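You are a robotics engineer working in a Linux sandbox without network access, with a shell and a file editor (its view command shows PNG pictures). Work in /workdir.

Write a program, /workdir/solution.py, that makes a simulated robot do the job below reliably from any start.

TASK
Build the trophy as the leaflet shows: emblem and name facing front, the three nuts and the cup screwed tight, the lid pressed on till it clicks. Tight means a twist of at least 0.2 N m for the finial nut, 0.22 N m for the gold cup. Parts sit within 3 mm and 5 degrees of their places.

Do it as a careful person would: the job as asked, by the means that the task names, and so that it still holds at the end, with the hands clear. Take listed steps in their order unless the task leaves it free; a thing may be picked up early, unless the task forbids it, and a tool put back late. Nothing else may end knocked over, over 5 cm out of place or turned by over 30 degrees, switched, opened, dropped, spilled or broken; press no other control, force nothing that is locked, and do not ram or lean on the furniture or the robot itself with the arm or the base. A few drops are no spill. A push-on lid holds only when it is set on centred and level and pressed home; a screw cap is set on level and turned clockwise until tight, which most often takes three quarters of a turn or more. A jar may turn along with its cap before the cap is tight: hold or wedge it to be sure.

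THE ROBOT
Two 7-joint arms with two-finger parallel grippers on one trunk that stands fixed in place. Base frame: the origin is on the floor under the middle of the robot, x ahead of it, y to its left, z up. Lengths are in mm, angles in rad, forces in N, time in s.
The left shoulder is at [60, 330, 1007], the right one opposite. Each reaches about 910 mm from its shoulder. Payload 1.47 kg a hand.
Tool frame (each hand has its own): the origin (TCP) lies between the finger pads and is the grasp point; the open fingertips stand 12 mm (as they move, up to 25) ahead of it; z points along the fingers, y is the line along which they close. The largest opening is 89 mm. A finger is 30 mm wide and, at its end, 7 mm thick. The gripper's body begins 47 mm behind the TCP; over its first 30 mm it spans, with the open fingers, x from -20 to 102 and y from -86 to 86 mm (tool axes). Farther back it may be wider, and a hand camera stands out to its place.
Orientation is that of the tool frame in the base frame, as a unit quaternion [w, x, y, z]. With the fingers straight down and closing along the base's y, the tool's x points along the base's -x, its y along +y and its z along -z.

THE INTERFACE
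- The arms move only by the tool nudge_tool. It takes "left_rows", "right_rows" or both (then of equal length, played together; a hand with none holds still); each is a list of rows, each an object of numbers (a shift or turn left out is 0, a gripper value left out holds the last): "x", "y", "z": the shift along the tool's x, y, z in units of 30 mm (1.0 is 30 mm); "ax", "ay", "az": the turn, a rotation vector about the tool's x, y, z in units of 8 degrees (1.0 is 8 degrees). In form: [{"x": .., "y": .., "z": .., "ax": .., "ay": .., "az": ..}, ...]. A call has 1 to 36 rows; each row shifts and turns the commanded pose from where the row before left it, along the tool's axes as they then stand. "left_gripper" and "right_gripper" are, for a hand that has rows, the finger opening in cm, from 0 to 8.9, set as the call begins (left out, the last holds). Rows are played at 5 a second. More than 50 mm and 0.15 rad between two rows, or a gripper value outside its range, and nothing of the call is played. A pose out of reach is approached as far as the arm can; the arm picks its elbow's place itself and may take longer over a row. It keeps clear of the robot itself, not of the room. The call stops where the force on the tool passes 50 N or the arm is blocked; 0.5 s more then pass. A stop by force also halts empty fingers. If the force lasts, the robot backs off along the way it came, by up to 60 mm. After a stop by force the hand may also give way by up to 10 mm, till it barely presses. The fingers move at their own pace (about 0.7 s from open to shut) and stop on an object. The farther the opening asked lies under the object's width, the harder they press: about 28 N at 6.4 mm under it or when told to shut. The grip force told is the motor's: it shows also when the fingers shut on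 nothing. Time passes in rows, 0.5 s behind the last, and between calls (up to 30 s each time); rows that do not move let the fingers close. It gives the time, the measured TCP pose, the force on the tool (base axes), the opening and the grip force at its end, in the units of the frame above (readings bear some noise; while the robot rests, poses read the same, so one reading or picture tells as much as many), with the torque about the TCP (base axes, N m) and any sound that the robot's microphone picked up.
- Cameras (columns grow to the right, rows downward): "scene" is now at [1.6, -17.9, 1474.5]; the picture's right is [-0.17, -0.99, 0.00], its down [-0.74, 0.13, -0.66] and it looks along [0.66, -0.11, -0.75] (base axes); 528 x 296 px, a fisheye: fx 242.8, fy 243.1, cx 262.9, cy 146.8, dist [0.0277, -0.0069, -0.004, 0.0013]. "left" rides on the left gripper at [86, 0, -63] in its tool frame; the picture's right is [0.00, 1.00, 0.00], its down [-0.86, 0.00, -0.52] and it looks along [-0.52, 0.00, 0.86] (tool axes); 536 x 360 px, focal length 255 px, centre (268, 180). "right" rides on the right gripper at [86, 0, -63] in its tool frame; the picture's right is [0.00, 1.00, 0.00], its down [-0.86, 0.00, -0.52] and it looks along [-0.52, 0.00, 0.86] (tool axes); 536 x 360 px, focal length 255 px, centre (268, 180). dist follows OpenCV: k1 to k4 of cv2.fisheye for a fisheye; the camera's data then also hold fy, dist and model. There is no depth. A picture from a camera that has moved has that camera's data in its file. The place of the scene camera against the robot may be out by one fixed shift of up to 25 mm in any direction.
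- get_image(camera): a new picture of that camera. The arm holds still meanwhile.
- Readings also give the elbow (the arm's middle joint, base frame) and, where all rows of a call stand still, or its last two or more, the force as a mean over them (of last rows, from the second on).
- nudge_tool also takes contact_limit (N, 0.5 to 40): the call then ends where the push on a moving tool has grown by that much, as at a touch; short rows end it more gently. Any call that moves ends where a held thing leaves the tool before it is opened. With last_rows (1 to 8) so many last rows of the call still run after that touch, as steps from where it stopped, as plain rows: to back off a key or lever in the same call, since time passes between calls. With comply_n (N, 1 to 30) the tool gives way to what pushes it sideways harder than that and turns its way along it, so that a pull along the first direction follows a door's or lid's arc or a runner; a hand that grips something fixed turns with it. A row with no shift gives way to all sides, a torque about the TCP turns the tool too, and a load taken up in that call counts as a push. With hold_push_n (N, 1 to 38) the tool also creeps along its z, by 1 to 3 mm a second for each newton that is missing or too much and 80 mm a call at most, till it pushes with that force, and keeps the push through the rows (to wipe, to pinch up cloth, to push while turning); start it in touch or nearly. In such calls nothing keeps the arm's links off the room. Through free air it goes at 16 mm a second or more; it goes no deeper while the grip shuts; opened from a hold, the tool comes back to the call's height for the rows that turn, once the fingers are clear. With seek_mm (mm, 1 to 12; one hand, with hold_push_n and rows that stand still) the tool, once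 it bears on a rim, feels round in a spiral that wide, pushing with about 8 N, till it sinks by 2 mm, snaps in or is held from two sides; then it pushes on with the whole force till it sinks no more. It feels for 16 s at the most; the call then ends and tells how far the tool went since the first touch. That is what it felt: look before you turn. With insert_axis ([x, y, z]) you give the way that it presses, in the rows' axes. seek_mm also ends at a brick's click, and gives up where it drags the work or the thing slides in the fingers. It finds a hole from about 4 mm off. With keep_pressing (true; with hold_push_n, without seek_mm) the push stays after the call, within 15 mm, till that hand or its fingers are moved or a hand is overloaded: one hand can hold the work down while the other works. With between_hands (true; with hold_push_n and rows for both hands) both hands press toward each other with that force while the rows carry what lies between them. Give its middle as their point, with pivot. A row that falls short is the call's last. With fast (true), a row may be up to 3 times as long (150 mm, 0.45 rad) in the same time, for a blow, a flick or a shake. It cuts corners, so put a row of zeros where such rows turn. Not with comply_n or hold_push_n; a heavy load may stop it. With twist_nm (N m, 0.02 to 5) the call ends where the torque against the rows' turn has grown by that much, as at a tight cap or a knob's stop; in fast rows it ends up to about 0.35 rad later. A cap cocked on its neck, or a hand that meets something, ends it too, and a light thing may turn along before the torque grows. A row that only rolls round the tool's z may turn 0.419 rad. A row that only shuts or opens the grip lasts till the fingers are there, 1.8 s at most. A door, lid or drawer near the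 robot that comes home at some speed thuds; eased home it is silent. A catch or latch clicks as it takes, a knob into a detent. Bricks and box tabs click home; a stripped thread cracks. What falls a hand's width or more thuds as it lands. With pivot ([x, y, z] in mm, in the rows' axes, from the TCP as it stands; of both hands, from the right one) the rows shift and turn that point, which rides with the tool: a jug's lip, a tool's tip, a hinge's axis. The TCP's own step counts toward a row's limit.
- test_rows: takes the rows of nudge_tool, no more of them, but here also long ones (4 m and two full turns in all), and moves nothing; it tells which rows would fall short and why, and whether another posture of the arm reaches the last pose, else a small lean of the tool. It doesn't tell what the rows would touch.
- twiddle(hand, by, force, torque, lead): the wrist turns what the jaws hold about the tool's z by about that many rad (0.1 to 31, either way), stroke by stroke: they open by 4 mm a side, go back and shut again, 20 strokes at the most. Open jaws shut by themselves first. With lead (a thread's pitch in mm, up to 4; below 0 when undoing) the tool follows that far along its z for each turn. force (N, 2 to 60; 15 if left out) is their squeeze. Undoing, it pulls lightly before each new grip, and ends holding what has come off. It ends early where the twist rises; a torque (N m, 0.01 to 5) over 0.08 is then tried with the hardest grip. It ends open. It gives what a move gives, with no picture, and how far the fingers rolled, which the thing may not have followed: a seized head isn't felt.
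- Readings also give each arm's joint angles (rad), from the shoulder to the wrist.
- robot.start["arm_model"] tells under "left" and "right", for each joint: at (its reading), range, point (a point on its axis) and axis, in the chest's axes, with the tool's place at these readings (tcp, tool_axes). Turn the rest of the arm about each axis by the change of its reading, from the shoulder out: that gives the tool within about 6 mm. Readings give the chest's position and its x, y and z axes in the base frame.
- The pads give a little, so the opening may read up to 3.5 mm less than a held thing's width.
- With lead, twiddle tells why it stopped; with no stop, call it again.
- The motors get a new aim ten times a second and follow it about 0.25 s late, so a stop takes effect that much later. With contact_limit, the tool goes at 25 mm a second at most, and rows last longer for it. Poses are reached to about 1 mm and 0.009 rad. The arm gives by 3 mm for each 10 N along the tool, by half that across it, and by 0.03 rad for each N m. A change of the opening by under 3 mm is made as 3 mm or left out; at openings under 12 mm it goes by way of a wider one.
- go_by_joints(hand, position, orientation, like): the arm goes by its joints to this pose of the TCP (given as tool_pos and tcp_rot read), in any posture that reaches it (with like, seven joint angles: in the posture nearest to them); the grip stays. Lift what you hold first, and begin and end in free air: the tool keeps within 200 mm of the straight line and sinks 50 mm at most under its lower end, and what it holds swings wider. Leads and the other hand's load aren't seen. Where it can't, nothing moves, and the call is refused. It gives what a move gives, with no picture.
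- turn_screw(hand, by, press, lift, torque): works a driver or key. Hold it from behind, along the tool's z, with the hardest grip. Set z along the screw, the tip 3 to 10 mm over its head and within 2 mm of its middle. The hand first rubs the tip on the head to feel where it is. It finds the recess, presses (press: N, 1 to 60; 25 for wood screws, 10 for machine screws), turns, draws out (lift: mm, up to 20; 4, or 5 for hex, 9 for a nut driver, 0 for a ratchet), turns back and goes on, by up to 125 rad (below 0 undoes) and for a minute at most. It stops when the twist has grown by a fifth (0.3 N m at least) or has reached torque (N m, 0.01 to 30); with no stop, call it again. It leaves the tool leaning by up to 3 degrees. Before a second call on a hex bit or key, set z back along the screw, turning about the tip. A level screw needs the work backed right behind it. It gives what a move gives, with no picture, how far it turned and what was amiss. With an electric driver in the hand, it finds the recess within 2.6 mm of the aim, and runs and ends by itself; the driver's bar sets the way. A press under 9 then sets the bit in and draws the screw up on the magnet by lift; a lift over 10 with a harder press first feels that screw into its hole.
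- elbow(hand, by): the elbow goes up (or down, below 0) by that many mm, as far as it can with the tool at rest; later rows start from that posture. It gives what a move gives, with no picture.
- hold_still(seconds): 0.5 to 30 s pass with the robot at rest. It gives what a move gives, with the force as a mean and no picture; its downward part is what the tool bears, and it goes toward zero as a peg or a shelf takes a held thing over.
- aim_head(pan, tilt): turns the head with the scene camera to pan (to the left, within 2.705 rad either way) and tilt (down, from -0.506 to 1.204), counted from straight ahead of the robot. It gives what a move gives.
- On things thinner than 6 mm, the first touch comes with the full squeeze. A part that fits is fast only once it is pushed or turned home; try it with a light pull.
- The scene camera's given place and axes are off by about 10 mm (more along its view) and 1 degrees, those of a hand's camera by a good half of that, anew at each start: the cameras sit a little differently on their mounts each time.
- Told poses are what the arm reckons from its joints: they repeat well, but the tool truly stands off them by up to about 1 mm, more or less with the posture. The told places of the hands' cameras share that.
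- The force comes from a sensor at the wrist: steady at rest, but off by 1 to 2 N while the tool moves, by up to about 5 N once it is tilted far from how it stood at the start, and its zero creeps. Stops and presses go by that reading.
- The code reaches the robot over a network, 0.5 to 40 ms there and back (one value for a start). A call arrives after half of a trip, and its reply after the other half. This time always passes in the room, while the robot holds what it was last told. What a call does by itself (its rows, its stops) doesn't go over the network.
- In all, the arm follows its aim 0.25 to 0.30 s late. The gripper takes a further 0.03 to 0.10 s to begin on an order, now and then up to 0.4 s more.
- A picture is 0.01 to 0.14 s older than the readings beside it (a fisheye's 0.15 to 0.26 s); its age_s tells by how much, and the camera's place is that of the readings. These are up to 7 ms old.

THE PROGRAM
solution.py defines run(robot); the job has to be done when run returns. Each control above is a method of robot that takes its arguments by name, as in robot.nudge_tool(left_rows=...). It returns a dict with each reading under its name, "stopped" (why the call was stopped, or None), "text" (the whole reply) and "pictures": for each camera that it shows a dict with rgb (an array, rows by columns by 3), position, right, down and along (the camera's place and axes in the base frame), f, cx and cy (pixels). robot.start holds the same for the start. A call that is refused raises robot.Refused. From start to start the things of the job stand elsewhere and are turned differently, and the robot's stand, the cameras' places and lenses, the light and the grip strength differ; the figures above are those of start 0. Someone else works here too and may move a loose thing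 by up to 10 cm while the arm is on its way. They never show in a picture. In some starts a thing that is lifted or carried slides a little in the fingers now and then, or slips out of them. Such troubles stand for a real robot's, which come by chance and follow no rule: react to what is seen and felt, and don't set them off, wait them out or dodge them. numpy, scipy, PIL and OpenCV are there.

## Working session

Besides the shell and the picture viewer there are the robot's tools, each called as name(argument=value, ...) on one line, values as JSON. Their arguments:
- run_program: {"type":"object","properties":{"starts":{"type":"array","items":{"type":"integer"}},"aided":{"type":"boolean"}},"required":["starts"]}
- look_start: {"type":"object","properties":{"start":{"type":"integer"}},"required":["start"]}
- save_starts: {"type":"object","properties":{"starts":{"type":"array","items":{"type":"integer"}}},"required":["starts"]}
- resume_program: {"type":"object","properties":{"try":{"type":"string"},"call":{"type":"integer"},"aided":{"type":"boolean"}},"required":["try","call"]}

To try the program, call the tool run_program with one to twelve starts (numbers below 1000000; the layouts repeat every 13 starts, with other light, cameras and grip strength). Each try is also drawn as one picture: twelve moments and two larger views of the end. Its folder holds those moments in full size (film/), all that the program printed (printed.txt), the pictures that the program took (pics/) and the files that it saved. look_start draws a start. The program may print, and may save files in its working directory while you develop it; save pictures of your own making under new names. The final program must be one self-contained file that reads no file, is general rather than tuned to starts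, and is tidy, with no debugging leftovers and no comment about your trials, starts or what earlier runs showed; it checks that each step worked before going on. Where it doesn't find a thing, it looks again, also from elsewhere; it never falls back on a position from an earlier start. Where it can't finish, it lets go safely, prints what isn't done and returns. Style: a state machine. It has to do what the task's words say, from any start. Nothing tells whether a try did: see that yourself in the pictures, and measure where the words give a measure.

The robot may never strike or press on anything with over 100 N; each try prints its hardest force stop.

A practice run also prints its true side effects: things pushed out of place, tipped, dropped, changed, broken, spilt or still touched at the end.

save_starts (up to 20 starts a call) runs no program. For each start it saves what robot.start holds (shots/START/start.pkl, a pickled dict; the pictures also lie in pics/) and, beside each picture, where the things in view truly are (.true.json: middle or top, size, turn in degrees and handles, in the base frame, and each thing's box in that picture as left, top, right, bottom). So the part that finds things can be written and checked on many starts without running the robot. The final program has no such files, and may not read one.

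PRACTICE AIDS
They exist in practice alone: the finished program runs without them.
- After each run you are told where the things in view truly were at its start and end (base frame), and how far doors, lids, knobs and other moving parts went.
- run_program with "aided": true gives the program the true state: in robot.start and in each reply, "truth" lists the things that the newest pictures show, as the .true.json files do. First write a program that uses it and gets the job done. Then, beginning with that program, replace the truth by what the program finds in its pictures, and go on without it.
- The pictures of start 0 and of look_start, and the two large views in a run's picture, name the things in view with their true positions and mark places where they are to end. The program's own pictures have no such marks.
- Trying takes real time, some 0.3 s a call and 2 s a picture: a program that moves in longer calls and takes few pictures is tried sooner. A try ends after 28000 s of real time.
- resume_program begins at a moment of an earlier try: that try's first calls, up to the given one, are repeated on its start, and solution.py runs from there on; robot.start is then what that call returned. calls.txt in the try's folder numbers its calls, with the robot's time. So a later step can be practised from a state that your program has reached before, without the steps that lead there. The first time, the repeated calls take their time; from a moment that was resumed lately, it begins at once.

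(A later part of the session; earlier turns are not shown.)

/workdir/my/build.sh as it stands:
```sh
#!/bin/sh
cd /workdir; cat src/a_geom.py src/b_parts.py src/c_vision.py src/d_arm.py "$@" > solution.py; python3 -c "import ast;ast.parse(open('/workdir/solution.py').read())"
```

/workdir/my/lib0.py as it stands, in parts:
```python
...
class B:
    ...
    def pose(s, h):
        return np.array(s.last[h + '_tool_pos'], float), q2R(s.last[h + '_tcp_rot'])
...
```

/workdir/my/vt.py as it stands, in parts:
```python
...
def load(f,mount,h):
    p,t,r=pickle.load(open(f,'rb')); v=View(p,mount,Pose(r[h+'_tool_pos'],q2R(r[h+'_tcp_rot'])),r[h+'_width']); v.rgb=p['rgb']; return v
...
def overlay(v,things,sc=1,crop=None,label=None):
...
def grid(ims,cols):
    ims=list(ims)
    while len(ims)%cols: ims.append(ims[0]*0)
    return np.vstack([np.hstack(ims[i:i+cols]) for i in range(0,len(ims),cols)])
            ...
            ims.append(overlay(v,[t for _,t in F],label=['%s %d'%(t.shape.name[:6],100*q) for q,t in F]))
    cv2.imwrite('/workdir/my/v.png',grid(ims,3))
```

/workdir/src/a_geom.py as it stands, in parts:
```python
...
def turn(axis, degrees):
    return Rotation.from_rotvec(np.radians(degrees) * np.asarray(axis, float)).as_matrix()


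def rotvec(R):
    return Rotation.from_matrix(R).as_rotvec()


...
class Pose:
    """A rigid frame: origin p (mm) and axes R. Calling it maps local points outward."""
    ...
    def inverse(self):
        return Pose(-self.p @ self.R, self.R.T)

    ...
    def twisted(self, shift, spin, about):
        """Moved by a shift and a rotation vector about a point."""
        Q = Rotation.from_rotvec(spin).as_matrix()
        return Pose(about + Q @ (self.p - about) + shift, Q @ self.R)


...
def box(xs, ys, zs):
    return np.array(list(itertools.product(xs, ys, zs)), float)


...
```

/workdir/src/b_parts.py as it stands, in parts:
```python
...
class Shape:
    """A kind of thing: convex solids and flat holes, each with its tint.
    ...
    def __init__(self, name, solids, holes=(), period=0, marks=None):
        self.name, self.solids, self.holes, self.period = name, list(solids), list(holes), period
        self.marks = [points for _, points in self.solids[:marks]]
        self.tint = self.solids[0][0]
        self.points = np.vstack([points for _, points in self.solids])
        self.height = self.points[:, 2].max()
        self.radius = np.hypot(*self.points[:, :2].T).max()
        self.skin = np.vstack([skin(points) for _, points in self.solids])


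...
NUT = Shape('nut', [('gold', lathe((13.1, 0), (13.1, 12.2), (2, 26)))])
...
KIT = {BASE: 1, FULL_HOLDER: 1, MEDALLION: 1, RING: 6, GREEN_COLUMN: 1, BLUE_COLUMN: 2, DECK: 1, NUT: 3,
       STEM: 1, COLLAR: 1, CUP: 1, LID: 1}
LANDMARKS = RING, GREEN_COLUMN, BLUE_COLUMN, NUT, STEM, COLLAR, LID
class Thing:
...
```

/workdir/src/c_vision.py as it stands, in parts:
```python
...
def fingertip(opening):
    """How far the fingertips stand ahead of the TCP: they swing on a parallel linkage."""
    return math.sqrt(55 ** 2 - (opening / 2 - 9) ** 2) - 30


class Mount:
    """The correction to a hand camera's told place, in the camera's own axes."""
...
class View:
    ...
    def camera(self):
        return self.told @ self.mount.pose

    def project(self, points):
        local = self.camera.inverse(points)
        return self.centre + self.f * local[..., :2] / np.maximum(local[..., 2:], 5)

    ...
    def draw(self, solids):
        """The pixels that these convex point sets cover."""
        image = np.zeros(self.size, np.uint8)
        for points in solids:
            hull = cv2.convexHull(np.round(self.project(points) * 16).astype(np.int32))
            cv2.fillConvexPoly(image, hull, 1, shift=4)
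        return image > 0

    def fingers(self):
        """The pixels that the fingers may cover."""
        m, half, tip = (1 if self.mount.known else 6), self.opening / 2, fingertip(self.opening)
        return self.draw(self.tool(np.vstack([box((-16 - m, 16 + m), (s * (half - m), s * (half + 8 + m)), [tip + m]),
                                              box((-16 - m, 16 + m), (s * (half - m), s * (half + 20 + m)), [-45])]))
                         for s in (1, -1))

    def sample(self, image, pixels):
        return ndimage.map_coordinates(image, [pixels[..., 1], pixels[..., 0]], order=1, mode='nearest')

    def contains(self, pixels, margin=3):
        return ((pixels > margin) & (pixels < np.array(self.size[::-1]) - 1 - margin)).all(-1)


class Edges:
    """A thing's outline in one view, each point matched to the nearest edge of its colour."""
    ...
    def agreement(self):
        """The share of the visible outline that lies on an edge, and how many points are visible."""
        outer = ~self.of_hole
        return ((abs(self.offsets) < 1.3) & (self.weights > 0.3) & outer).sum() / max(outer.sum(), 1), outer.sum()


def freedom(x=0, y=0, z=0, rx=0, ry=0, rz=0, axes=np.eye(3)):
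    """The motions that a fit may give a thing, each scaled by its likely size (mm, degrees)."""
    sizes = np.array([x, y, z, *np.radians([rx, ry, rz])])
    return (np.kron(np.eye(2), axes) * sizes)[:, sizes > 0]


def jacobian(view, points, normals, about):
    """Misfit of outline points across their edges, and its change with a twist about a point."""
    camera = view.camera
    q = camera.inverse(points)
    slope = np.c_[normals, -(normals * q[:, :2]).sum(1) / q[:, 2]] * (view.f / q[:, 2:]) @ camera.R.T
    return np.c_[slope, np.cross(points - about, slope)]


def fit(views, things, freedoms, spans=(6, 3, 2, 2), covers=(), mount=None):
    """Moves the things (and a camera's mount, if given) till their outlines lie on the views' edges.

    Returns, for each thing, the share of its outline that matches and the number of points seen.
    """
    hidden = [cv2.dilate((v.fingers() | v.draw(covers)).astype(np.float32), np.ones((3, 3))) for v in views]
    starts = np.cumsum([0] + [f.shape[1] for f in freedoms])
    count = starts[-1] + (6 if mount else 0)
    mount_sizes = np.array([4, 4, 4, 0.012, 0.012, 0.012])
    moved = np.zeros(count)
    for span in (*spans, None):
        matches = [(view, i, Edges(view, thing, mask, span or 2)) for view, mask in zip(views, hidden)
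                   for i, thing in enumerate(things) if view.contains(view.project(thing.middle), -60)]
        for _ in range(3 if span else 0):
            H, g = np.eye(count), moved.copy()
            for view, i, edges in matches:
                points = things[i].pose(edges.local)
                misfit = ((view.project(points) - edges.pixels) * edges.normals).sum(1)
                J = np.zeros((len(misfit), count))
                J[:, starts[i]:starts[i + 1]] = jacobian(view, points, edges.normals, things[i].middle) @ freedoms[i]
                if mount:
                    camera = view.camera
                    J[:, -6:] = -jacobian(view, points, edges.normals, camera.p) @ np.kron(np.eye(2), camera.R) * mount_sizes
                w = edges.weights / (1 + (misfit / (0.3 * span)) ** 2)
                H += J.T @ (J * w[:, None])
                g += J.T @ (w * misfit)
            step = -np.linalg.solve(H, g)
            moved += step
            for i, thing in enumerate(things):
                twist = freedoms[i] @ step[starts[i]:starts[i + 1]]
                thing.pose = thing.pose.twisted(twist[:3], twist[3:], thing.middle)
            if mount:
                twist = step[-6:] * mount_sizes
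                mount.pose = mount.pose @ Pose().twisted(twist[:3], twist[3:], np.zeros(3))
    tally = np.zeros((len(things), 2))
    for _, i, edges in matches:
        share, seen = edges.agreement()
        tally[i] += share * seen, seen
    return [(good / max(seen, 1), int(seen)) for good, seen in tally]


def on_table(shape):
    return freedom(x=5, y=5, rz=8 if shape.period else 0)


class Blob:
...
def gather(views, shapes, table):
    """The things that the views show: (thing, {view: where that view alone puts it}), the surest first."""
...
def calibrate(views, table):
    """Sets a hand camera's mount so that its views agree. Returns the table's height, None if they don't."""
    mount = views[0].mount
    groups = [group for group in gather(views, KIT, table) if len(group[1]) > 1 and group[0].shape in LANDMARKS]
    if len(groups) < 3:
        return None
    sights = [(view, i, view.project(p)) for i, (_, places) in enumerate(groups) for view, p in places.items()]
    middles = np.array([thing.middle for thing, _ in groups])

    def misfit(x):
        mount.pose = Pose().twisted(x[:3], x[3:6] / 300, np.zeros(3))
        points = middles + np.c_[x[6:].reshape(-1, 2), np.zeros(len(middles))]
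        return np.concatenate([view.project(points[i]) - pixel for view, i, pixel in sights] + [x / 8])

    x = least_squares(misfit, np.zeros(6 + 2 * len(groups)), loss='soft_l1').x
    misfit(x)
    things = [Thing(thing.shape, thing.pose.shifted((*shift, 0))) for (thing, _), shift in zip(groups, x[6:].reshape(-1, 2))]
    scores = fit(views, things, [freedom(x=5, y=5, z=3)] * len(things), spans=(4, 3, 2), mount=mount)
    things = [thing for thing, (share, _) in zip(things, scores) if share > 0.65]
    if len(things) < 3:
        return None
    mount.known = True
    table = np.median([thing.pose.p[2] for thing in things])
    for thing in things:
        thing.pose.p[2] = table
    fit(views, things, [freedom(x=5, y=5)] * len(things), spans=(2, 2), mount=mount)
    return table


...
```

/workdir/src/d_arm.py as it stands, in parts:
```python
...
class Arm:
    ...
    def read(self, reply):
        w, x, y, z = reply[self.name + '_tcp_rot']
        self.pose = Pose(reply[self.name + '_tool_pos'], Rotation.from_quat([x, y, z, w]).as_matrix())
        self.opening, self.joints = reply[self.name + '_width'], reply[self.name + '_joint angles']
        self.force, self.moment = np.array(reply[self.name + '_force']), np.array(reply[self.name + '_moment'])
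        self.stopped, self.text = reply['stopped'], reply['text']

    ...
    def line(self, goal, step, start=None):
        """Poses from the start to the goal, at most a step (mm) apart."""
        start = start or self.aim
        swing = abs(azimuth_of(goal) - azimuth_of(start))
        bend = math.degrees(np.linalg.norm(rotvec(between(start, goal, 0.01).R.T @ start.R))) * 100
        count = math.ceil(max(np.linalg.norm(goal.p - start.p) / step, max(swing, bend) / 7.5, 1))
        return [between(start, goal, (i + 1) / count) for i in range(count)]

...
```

```bash
cd /workdir; tail -n +27 runs/011_start0/log.txt | cut -c1-260
```

```text
26 nudge r rows=5 -> [689.9, -300.2, 929.5] F [-0.2, 0.1, -0.1] Mz 0.0 w 88.9 j6 1.222 t 49.9  | right joints allow a turn about the tool's z of: [3.142, -3.491]
27 picture right
28 nudge r rows=7 -> [439.5, -330.4, 1039.6] F [0.0, 0.0, -0.2] Mz 0.0 w 88.9 j6 1.306 t 52.1  | right joints allow a turn about the tool's z of: [4.189, -3.142]
740.3941264627094
deck [ 746.6 -228.2  740. ] 7.4
base [745.9 -25.5 740. ] -0.0
ring [643.1 119.7 740. ] 0.0
ring [604.3 177.2 740. ] 0.0
ring [590.4 259.2 740. ] 0.0
collar [ 675.2 -383.1  740. ] 0.0
ring [687.6 255.3 740. ] 0.0
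lid [ 745.4 -377.6  740. ] 0.0
nut [ 593.3 -182.8  740. ] 0.0
ring [610.6  42.7 740. ] 0.0
green column [768.4 261.5 740. ] 0.0
stem [ 612.  -295.6  740. ] 0.0
nut [ 595.9 -123.2  740. ] 0.0
blue column [742.4 160.2 740. ] 0.0
nut [ 591.5 -243.8  740. ] 0.0
blue column [805.4 133.2 740. ] 0.0
medallion [800.9 346.5 740. ] -30.1
ring [735.5 105.1 740. ] 0.0
cup [ 862.2 -427.8  740. ] 20.8
name plate in its holder [666.2 366.3 740. ] -4.2
ring [1041.1  234.7  740. ] 0.0
29 nudge l rows=21 gripper=5.7 -> [609.3, 43.4, 823.8] F [0.4, 0.0, 0.1] Mz -0.01 w 56.6 j6 0.628 t 71.9  | left joints allow a turn about the tool's z of: [3.665, -3.665]
30 picture left
relook ring [(np.float64(0.0), 87)] [0. 0. 0.] 0.0
31 nudge l rows=4 -> [609.4, 43.2, 777.5] F [0.1, 0.1, 0.8] Mz -0.01 w 56.6 j6 0.536 t 73.3  | left joints allow a turn about the tool's z of: [3.665, -3.665]
32 nudge l rows=2 contact_limit=6 -> [609.8, 43.6, 769.0] F [0.2, 0.2, -0.1] Mz -0.02 w 56.6 j6 0.513 t 74.2  | left joints allow a turn about the tool's z of: [3.665, -3.665]
33 nudge l rows=1 gripper=2.7 -> [609.6, 43.5, 769.0] F [0.3, 0.0, 0.1] Mz -0.01 w 27.0 j6 0.513 t 75.6  | left_mean force: [0.2, 0.01, 0.25] right_mean force: [0.03, -0.07, -0.1] left joints allow a turn about the tool's z of: [3.665, -3.665]
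34 nudge l rows=3 -> [609.3, 43.6, 809.0] F [0.0, 0.1, 0.3] Mz 0.0 w 27.0 j6 0.59 t 76.7  | left joints allow a turn about the tool's z of: [3.665, -3.665]
35 picture left
in hand [(np.float64(0.0), 54)] [0. 0. 0.] [-0.  0.  0.]
36 nudge l rows=17 -> [598.1, 331.0, 773.5] F [0.1, 0.1, 0.2] Mz -0.02 w 27.0 j6 0.344 t 80.8  | left joints allow a turn about the tool's z of: [3.84, -3.84]
37 nudge l rows=6 contact_limit=4 -> [597.8, 330.4, 768.1] F [0.5, -0.3, 0.6] Mz -0.01 w 27.0 j6 0.332 t 82.5 stopped in row 6 (left hand): the force on the tool changed by as much as was asked; the commanded pose now lies on the row's line, as far along as th
38 nudge l rows=1 gripper=4.1 -> [597.7, 330.4, 768.0] F [0.2, 0.0, 0.1] Mz -0.02 w 40.7 j6 0.332 t 83.4  | left_mean force: [0.2, -0.11, 0.26] right_mean force: [-0.01, 0.03, -0.22] left joints allow a turn about the tool's z of: [3.84, -3.84]
39 nudge l rows=3 -> [598.1, 329.2, 848.3] F [0.2, 0.0, -0.1] Mz -0.02 w 40.7 j6 0.527 t 84.6  | left joints allow a turn about the tool's z of: [3.665, -3.142]
40 nudge l rows=9 -> [440.4, 329.3, 1039.8] F [0.2, 0.2, -0.3] Mz 0.0 w 40.7 j6 1.314 t 86.9  | left joints allow a turn about the tool's z of: [3.142, -4.189]
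41 nudge r rows=18 gripper=4.8 -> [596.6, -123.4, 821.6] F [0.2, 0.0, -0.1] Mz 0.0 w 47.5 j6 0.867 t 92.3  | right joints allow a turn about the tool's z of: [4.363, -2.967]
42 picture right
relook nut [(np.float64(0.9552238805970149), 67)] [ 0.6  -0.66  0.  ] 0.0
43 nudge r rows=4 -> [596.9, -124.1, 775.1] F [0.2, 0.2, 0.3] Mz 0.0 w 47.5 j6 0.771 t 94.5  | right joints allow a turn about the tool's z of: [4.363, -2.967]
44 nudge r rows=2 contact_limit=6 -> [596.6, -123.9, 766.4] F [0.0, -0.1, 0.3] Mz 0.01 w 47.5 j6 0.752 t 95.4  | right joints allow a turn about the tool's z of: [4.363, -2.967]
45 nudge r rows=1 gripper=1.8 -> [596.4, -124.2, 766.3] F [0.1, 0.2, 0.1] Mz 0.01 w 25.8 j6 0.752 t 97.1  | left_mean force: [-0.03, -0.08, 0.14] right_mean force: [0.09, 0.25, -0.08] right joints allow a turn about the tool's z of: [4.363, -2.967]
46 nudge r rows=3 -> [596.2, -124.9, 805.9] F [0.1, 0.4, -0.4] Mz 0.01 w 25.8 j6 0.834 t 98.2  | right joints allow a turn about the tool's z of: [4.363, -2.967]
47 picture right
in hand [(np.float64(1.0), 52)] [-1.27  0.94  0.86] [ 0.  -0.8 -0. ]
48 nudge r rows=18 -> [600.4, -439.0, 771.8] F [0.1, 0.3, -0.4] Mz 0.0 w 25.8 j6 0.7 t 102.5  | right joints allow a turn about the tool's z of: [3.84, -3.491]
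49 nudge r rows=6 contact_limit=4 -> [601.0, -439.2, 766.3] F [0.4, 0.3, 0.0] Mz 0.01 w 25.8 j6 0.691 t 104.4 stopped in row 6 (right hand): the force on the tool changed by as much as was asked; the commanded pose now lies on the row's line, as far along as t
50 nudge r rows=1 gripper=3.98 -> [601.0, -439.1, 766.3] F [0.0, 0.3, -0.2] Mz 0.02 w 39.9 j6 0.691 t 105.3  | left_mean force: [0.14, 0.14, 0.23] right_mean force: [0.16, 0.2, -0.05] right joints allow a turn about the tool's z of: [3.84, -3.491]
51 nudge r rows=3 -> [600.2, -439.4, 846.2] F [0.1, 0.0, -0.2] Mz 0.0 w 39.9 j6 0.871 t 106.5  | right joints allow a turn about the tool's z of: [3.84, -3.491]
52 nudge r rows=17 gripper=3.0 -> [671.4, -26.2, 931.3] F [0.1, 0.2, 0.0] Mz 0.0 w 30.0 j6 1.403 t 110.6  | right joints allow a turn about the tool's z of: [1.047, -5.411]
53 picture right
base [(np.float64(0.84), 325)] [745.69577665 -25.99830052 740.        ] -0.0390961438057684
clear 6.229473419497424 30.1885798960559
54 nudge r rows=4 -> [672.2, -26.0, 820.2] F [-0.1, 0.4, -0.1] Mz 0.0 w 30.0 j6 1.129 t 112.2  | right joints allow a turn about the tool's z of: [1.222, -5.411]
55 nudge r rows=2 -> [672.1, -26.4, 805.6] F [-0.2, 0.2, 0.2] Mz 0.0 w 30.0 j6 1.098 t 113.2  | right joints allow a turn about the tool's z of: [1.222, -5.411]
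56 nudge r rows=1 -> [671.9, -26.2, 805.6] F [-0.1, 0.1, 0.3] Mz 0.0 w 30.0 j6 1.098 t 113.9  | right joints allow a turn about the tool's z of: [1.222, -5.411]
57 nudge r rows=4 contact_limit=6 -> [671.6, -26.5, 795.2] F [0.2, 0.1, 0.2] Mz 0.0 w 30.0 j6 1.077 t 115.3  | right joints allow a turn about the tool's z of: [1.222, -5.411]
58 nudge r rows=1 gripper=0.5 -> [671.9, -26.5, 795.0] F [1.0, -0.1, -0.1] Mz 0.05 w 13.3 j6 1.077 t 116.2  | left_mean force: [0.15, 0.06, 0.3] right_mean force: [0.88, 0.2, -0.03] right joints allow a turn about the tool's z of: [1.222, -5.411]
59 picture right
60 nudge r rows=7 -> [639.5, -36.4, 796.3] F [10.6, 1.9, -0.1] Mz 0.14 w 13.3 j6 0.948 t 118.2  | right joints allow a turn about the tool's z of: [1.396, -5.585]
61 nudge r rows=7 -> [603.2, -46.3, 797.3] F [10.5, 1.4, -1.0] Mz 0.1 w 13.3 j6 0.846 t 120.2  | right joints allow a turn about the tool's z of: [1.396, -5.585]
62 nudge r rows=7 -> [566.4, -55.7, 797.8] F [10.3, 1.2, -1.9] Mz 0.09 w 13.3 j6 0.77 t 122.1  | right joints allow a turn about the tool's z of: [1.571, -5.76] heard: thud
63 nudge r rows=1 gripper=3.0 -> [566.2, -55.7, 797.8] F [0.3, 0.2, 0.0] Mz 0.0 w 30.0 j6 0.771 t 123.5  | left_mean force: [0.14, -0.01, 0.1] right_mean force: [0.2, 0.22, -0.03] right joints allow a turn about the tool's z of: [1.571, -5.76]
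64 nudge r rows=5 -> [559.7, -55.7, 924.8] F [0.4, 0.6, -0.4] Mz -0.01 w 30.0 j6 1.084 t 125.1  | right joints allow a turn about the tool's z of: [1.047, -5.76]
65 picture right
base [(np.float64(0.8709677419354839), 310)] [639.68393986 -49.61334057 740.        ] -0.17047455465044042
66 nudge r rows=13 -> [439.5, -330.7, 1040.1] F [0.1, 0.2, 0.3] Mz -0.01 w 30.0 j6 1.306 t 128.3  | right joints allow a turn about the tool's z of: [3.142, -4.189]
```

```bash
cd /workdir/my; cat > pv.py <<'E'
import sys,glob,pickle,cv2,numpy as np
# usage: pv.py run scale cols n...
run,sc,cols=sys.argv[1],float(sys.argv[2]),int(sys.argv[3]); ims=[]
for n in sys.argv[4:]:
    f=glob.glob(f'/workdir/runs/{run}*/p{int(n):04d}_*.pkl')[0]
    im=cv2.resize(pickle.load(open(f,'rb'))[0]['rgb'][...,::-1],None,fx=sc,fy=sc,interpolation=cv2.INTER_AREA if sc<1 else cv2.INTER_CUBIC); cv2.putText(im,n,(4,16),0,0.5,(0,0,255),1); ims.append(im)
while len(ims)%cols: ims.append(ims[0]*0)
cv2.imwrite('/workdir/my/v.png',np.vstack([np.hstack(ims[i:i+cols]) for i in range(0,len(ims),cols)]))
E
python3 pv.py 011 1 3 30 42 47 53 59 65; sed -i 's/re.match(r.(t|left/re.match(r'"'"'(\\w+ joints allow a turn about the tool.s z of|\\w+_mean force|t|left/' dev.py; grep -n "re.match" dev.py; grep -m1 "stopped in row" ../runs/011_start0/log.txt | cut -c130-600
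```

```text
23:    return ' '.join(l for l in r['text'].split('\n') if not re.match(r'(\w+ joints allow a turn about the tool.s z of|\w+_mean force|t|left_\w+|right_\w+|left_joint angles|right_joint angles|chest \w+|head pan, tilt):', l))[:400]
eft hand): the force on the tool changed by as much as was asked; the commanded pose now lies on the row's line, as far along as the tool got | left joints allow a turn about the tool's z of: [3.84, -3.84] stopped in row 6 (left hand): the force on the tool changed by as much as was asked; the commanded pose now lies on the row's line, as far along as the tool got
```

View /workdir/my/v.png

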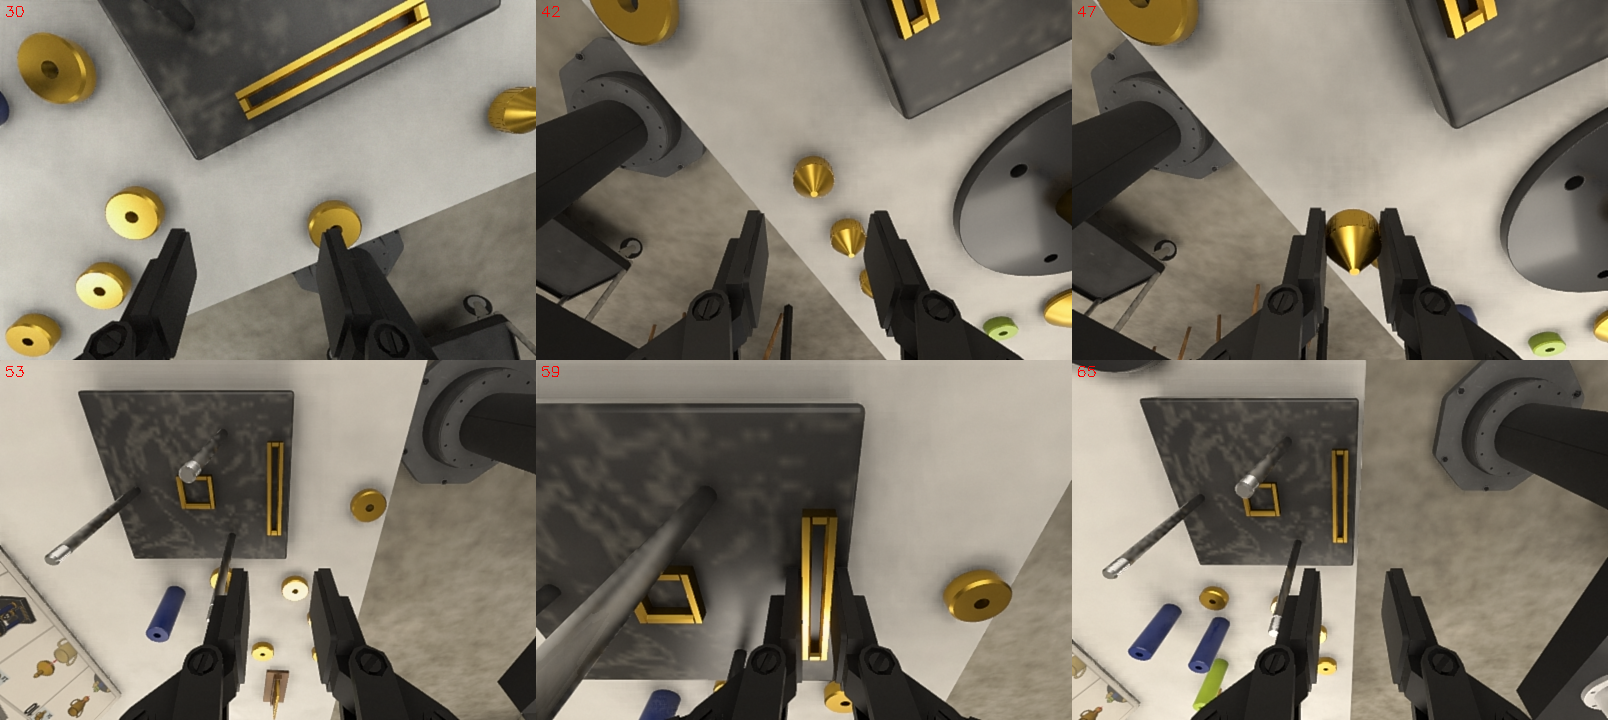

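```bash
cd /workdir/my; cat > fing.py <<'E'
from vt import *
import os
from multiprocessing import Pool
def cal(k):
    s,h=k; m=Mount(); V=[load(f'/workdir/runs/010_start{s}/{h[0]}{i:02d}.pkl',m,h) for i in range(6)]
    calibrate(V,740); G=[t for t,pl in gather(V,KIT,740) if len(pl)>2 and t.shape in LANDMARKS]
    sc=fit(V,G,[freedom(x=5,y=5)]*len(G),spans=(4,2)); G=[t for t,q in zip(G,sc) if q[0]>.65]
    fit(V,G,[freedom(x=5,y=5)]*len(G),spans=(4,3,2,2),mount=m)
    return k,(m.pose.p,m.pose.R,[(t.shape.name,t.pose.p) for t in G])
if __name__=='__main__':
    if not os.path.exists('cals.pkl'):
        cv2.setNumThreads(1); pickle.dump(dict(Pool(2).map(cal,[(s,h) for s in [0,1,2,3,4,5,6,8,9,11] for h in ('left','right')])),open('cals.pkl','wb'))
    C=pickle.load(open('cals.pkl','rb')); ims=[]
    for s,h in ((0,'left'),(1,'right'),(6,'left')):
        m=Mount(); m.pose=Pose(*C[s,h][:2]); v=load(f'/workdir/runs/010_start{s}/{h[0]}04.pkl',m,h)
        im=cv2.resize((255*(v.rgb[...,::-1]/255.)**.6).astype(np.uint8),None,fx=5,fy=5,interpolation=cv2.INTER_CUBIC); t=fingertip(v.opening); hf=v.opening/2
        for sg in (-1,1):
            B=box((-16,16),(sg*hf,sg*(hf+7)),(t-15,t)); P=(v.project(v.tool(B))+.5)*5-.5; i2=im.copy()
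            for a,b in itertools.combinations(range(8),2):
                if (B[a]!=B[b]).sum()==1: cv2.line(i2,tuple(P[a].round().astype(int)),tuple(P[b].round().astype(int)),(0,0,255),1)
            ims.append(cv2.getRectSubPix(i2,(500,500),tuple(map(float,P.mean(0)+(0,80)))))
    cv2.imwrite('v.png',grid([ims[i] for i in (0,2,4,1,3,5)],3))
E
OMP_NUM_THREADS=1 python3 fing.py
```

```text
(no output)
```

View /workdir/my/v.png

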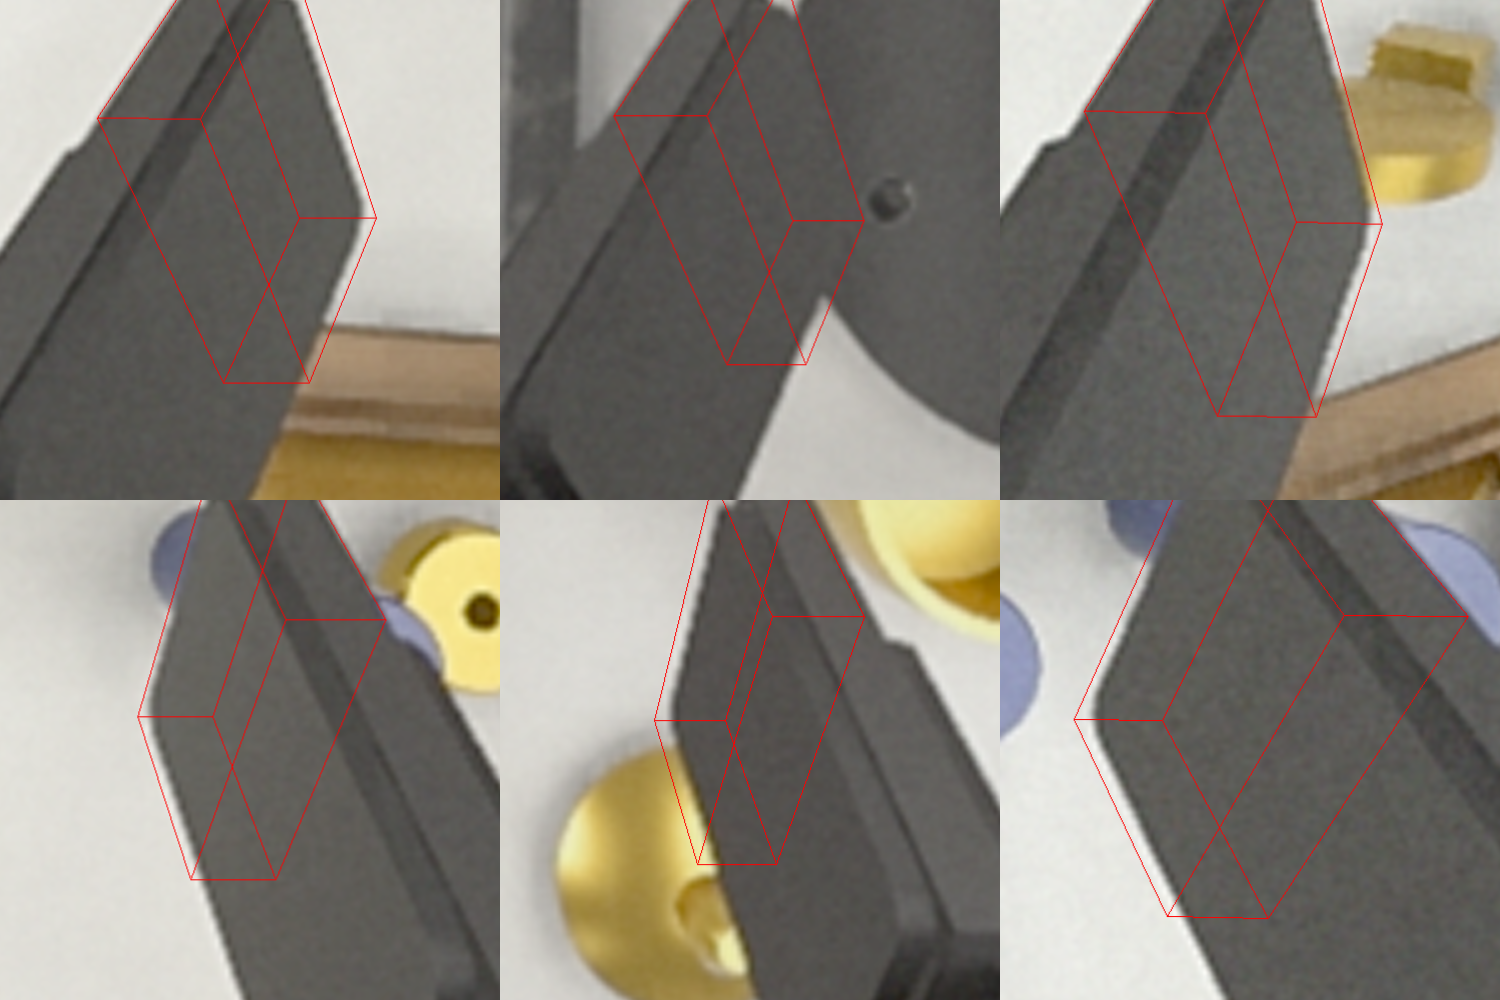

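```bash
cd /workdir/my; cat > fing2.py <<'E'
from vt import *
from scipy.optimize import least_squares
C=pickle.load(open('cals.pkl','rb'))
def fshape(d,hf):
    S=[]
    for s in (1,-1):
        S+=[('dark',box((-d[0],d[0]),(s*(hf+d[1]),s*(hf+2)),(d[2],30))),('dark',box((-d[3],d[3]),(s*(hf+2),s*(hf+d[4])),(d[5],30))),(None,box((-16,16),(s*(hf+2),s*(hf+13)),(15,60))),(None,box((-16,16),(s*(hf-1),s*(hf+13)),(27,60)))]
    sh=Shape.__new__(Shape); sh.solids=S; sh.holes=[]; sh.height=60; return sh
d=np.array([15,0,0,16,7,0.])
VV={}
for (s,h),c in C.items():
    m=Mount(); m.pose=Pose(*c[:2]); VV[s,h]=[load(f'/workdir/runs/010_start{s}/{h[0]}{i:02d}.pkl',m,h) for i in range(6)]
for rep in range(4):
    A=[];b=[];per={}
    for k,V in VV.items():
        JJ=[];bb=[]
        for v in V:
            pose=v.tool@Pose(Z*fingertip(v.opening),np.diag([1.,-1,-1])); t=Thing(fshape(d,v.opening/2),pose)
            e=Edges(v,t,np.zeros(v.size,np.float32),4); m=e.strength>.1; loc=e.local[m]; W=pose(loc); J=jacobian(v,W,e.normals[m],pose.p)[:,:3]@pose.R; hf=v.opening/2
            eq=lambda a,c:abs(a-c)<1e-6; sx,sy=np.sign(loc[:,0]),np.sign(loc[:,1]); ax,ay=abs(loc[:,0]),abs(loc[:,1])
            A.append(np.c_[J[:,0]*sx*eq(ax,d[0]),J[:,1]*sy*eq(ay,hf+d[1]),J[:,2]*eq(loc[:,2],d[2])*(ay<hf+2.001),J[:,0]*sx*eq(ax,d[3]),J[:,1]*sy*eq(ay,hf+d[4]),J[:,2]*eq(loc[:,2],d[5])*(ay>hf+2.001)]); b.append(e.offsets[m]); JJ.append(J); bb.append(e.offsets[m])
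        JJ=np.vstack(JJ); bb=np.concatenate(bb); r=least_squares(lambda x:JJ@x-bb,np.zeros(3),loss='cauchy',f_scale=.4); per[k]=(r.x,np.median(abs(r.fun)),len(bb))
    A=np.vstack(A);b=np.concatenate(b); r=least_squares(lambda x:np.r_[A@x-b,x*5],np.zeros(6),loss='cauchy',f_scale=.7); d=d+r.x
print(d.round(2))
for k,(x,q,n) in per.items(): print(k,x.round(2),round(q,2),n)
print(np.std([x for x,_,_ in per.values()],0))
E
OMP_NUM_THREADS=1 python3 fing2.py
```

```text
[13.98 -0.04  1.13 16.1   6.97  1.81]
(0, 'left') [-0.14 -0.22  0.09] 0.41 816
(0, 'right') [-0.32 -0.21 -0.35] 0.35 715
(1, 'left') [ 0.5  -0.85  2.98] 0.3 553
(1, 'right') [ 0.78 -0.5   0.43] 0.38 695
(2, 'left') [-0.02  0.3   0.83] 0.35 790
(2, 'right') [ 0.6   0.46 -0.24] 0.42 835
(3, 'left') [0.05 0.11 0.68] 0.37 923
(3, 'right') [-0.55  0.29 -0.85] 0.51 864
(4, 'left') [ 1.17 -0.13  0.62] 0.3 788
(4, 'right') [ 0.23  0.49 -1.21] 0.2 681
(5, 'left') [-0.17  0.04 -0.24] 0.23 868
(5, 'right') [ 0.38 -0.34 -0.6 ] 0.26 731
(6, 'left') [ 0.12 -0.08 -0.24] 0.24 985
(6, 'right') [0.03 0.38 0.78] 0.29 734
(8, 'left') [ 0.13 -0.18  0.43] 0.24 795
(8, 'right') [ 0.29  0.06 -0.38] 0.33 695
(9, 'left') [-0.52 -0.18  0.32] 0.45 783
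(9, 'right') [-0.02 -0.15 -0.15] 0.44 882
(11, 'left') [-0.78 -0.08  0.27] 0.37 831
(11, 'right') [ 0.   -0.07  0.25] 0.36 729
[0.45267959 0.32103225 0.83847996]
```

```bash
cd /workdir/src && python3 - <<'E'
s=open('c_vision.py').read()
s=s.replace('''    def sample(self, image''','''    def fingertips(self):
        """The two fingers' ends as a thing, to be held against the picture."""
        half = self.opening / 2
        solids = [(tint, box((-x, x), (s * (half + y0), s * (half + y1)), zs)) for s in (1, -1)
                  for tint, x, y0, y1, zs in (('dark', 14, 0, 2, (1.1, 30)), ('dark', 16.1, 2, 7, (1.8, 30)),
                                              (None, 16, 2, 13, (15, 60)), (None, 16, -1, 13, (27, 60)))]
        return Thing(Shape('fingertips', solids), self.tool @ Pose(fingertip(self.opening) * Z, turn(X, 180)))

    def sample(self, image''')
old=s[s.index("    hidden = [cv2.dilate"):s.index("def on_table")]
new='''    hidden = [cv2.dilate((v.fingers() | v.draw(covers)).astype(np.float32), np.ones((3, 3))) for v in views]
    starts = np.cumsum([0] + [f.shape[1] for f in freedoms])
    count = starts[-1] + (6 if mount else 0)
    mount_sizes = np.array([4, 4, 4, 0.012, 0.012, 0.012])
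    moved = np.zeros(count)
    for span in (*spans, None):
        matches = [(view, i, thing, Edges(view, thing, mask, span or 2)) for view, mask in zip(views, hidden)
                   for i, thing in enumerate(things) if view.contains(view.project(thing.middle), -60)]
        if span is None:
            break
        if mount:
            matches += [(view, None, tips, Edges(view, tips, 0 * hidden[0], 1.5 * span))
                        for view, tips in ((view, view.fingertips()) for view in views)]
        for _ in range(3):
            H, g = np.eye(count), moved.copy()
            for view, i, thing, edges in matches:
                points = thing.pose(edges.local)
                misfit = ((view.project(points) - edges.pixels) * edges.normals).sum(1)
                J = np.zeros((len(misfit), count))
                if i is not None:
                    J[:, starts[i]:starts[i + 1]] = jacobian(view, points, edges.normals, thing.middle) @ freedoms[i]
                if mount:
                    J[:, -6:] = (-jacobian(view, points, edges.normals, view.camera.p)
                                 @ np.kron(np.eye(2), view.camera.R) * mount_sizes)
                w = edges.weights / (1 + (misfit / (0.3 * span)) ** 2)
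                H += J.T @ (J * w[:, None])
                g += J.T @ (w * misfit)
            step = -np.linalg.solve(H, g)
            moved += step
            for i, thing in enumerate(things):
                twist = freedoms[i] @ step[starts[i]:starts[i + 1]]
                thing.pose = thing.pose.twisted(twist[:3], twist[3:], thing.middle)
            if mount:
                twist = step[-6:] * mount_sizes
                mount.pose = mount.pose @ Pose().twisted(twist[:3], twist[3:], np.zeros(3))
    tally = np.zeros((len(things), 2))
    for _, i, _, edges in matches:
        share, seen = edges.agreement()
        tally[i] += share * seen, seen
    return [(float(good / max(seen, 1)), int(seen)) for good, seen in tally]


'''
s=s.replace(old,new)
s=s.replace("spans=(4, 3, 2), mount=mount)","spans=(5, 4, 3, 2), mount=mount)")
s=s.replace("(1 if self.mount.known else 6)","(1 if self.mount.known else 8)")
open('c_vision.py','w').write(s)
s=open('b_parts.py').read()
s=s.replace('''        self.skin = np.vstack([skin(points) for _, points in self.solids])
''','''
    @functools.cached_property
    def skin(self):
        return np.vstack([skin(points) for _, points in self.solids])
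''')
open('b_parts.py','w').write(s)
s=open('a_geom.py').read(); open('a_geom.py','w').write("import functools\n"+s)
E
cd ../my; cat > t1.py <<'E'
from vt import *
from multiprocessing import Pool
def cal(k):
    s,h=k; m=Mount(); V=[load(f'/workdir/runs/010_start{s}/{h[0]}{i:02d}.pkl',m,h) for i in range(6)]
    z=calibrate(V,740); return k,round(z,2),m.pose.p.round(1),np.degrees(rotvec(m.pose.R)).round(2)
cv2.setNumThreads(1)
for r in Pool(2).map(cal,[(s,h) for s in [0,1,4,9] for h in ('left','right')]): print(*r)
m=Mount(); V=[load(f,m,'right') for f in sorted(glob.glob('/workdir/runs/011_start0/p00[12]*_right.pkl'))]; print(len(V),calibrate(V,740))
v=load('/workdir/runs/011_start0/p0047_right.pkl',m,'right')
for fr in (freedom(x=2,y=2,axes=v.tool.R),freedom(x=2,y=2,z=2,axes=v.tool.R),freedom(x=2,y=2,z=2,rx=5,ry=5,axes=v.tool.R)):
    t=Thing(NUT,Pose(v.tool.p-26.3*Z)); print(fit([v],[t],[fr]),(v.tool.inverse@t.pose).p.round(2),np.degrees(rotvec(t.pose.R)).round(1))
im=overlay(v,[t],5,(t.middle,600)); 
cv2.imwrite('v.png',im)
E
OMP_NUM_THREADS=1 python3 t1.py
```

```text
(0, 'left') 740.32 [ 2.9 -2.8 -1.1] [ 0.26  0.8  -0.25]
(0, 'right') 740.59 [-5.7  1.8 -4.6] [-0.8  -0.15 -0.11]
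(1, 'left') 741.98 [-3.7 -2.3 -6.7] [-0.36  0.3  -0.12]
(1, 'right') 739.86 [ 5.8 -0.5 -8. ] [-0.27  0.27 -0.01]
(4, 'left') 739.72 [-2.2 -3.6 -3.3] [-0.59  0.1  -0.  ]
(4, 'right') 741.32 [  0.4  -3.1 -10.7] [-0.53  0.14  0.41]
(9, 'left') 739.44 [-3.  -2.4 -4.9] [ 0.66 -0.23  0.21]
(9, 'right') 740.94 [-8.6  3.3 13.1] [ 0.24 -0.07  0.55]
6 740.6243198004247
[(1.0, 52)] [ 0.09  0.73 26.3 ] [0. 0. 0.]
[(0.9811320754716981, 53)] [-0.85  0.69 27.36] [0. 0. 0.]
[(1.0, 52)] [-0.8   0.75 27.08] [-1.1  0.3  0. ]
```

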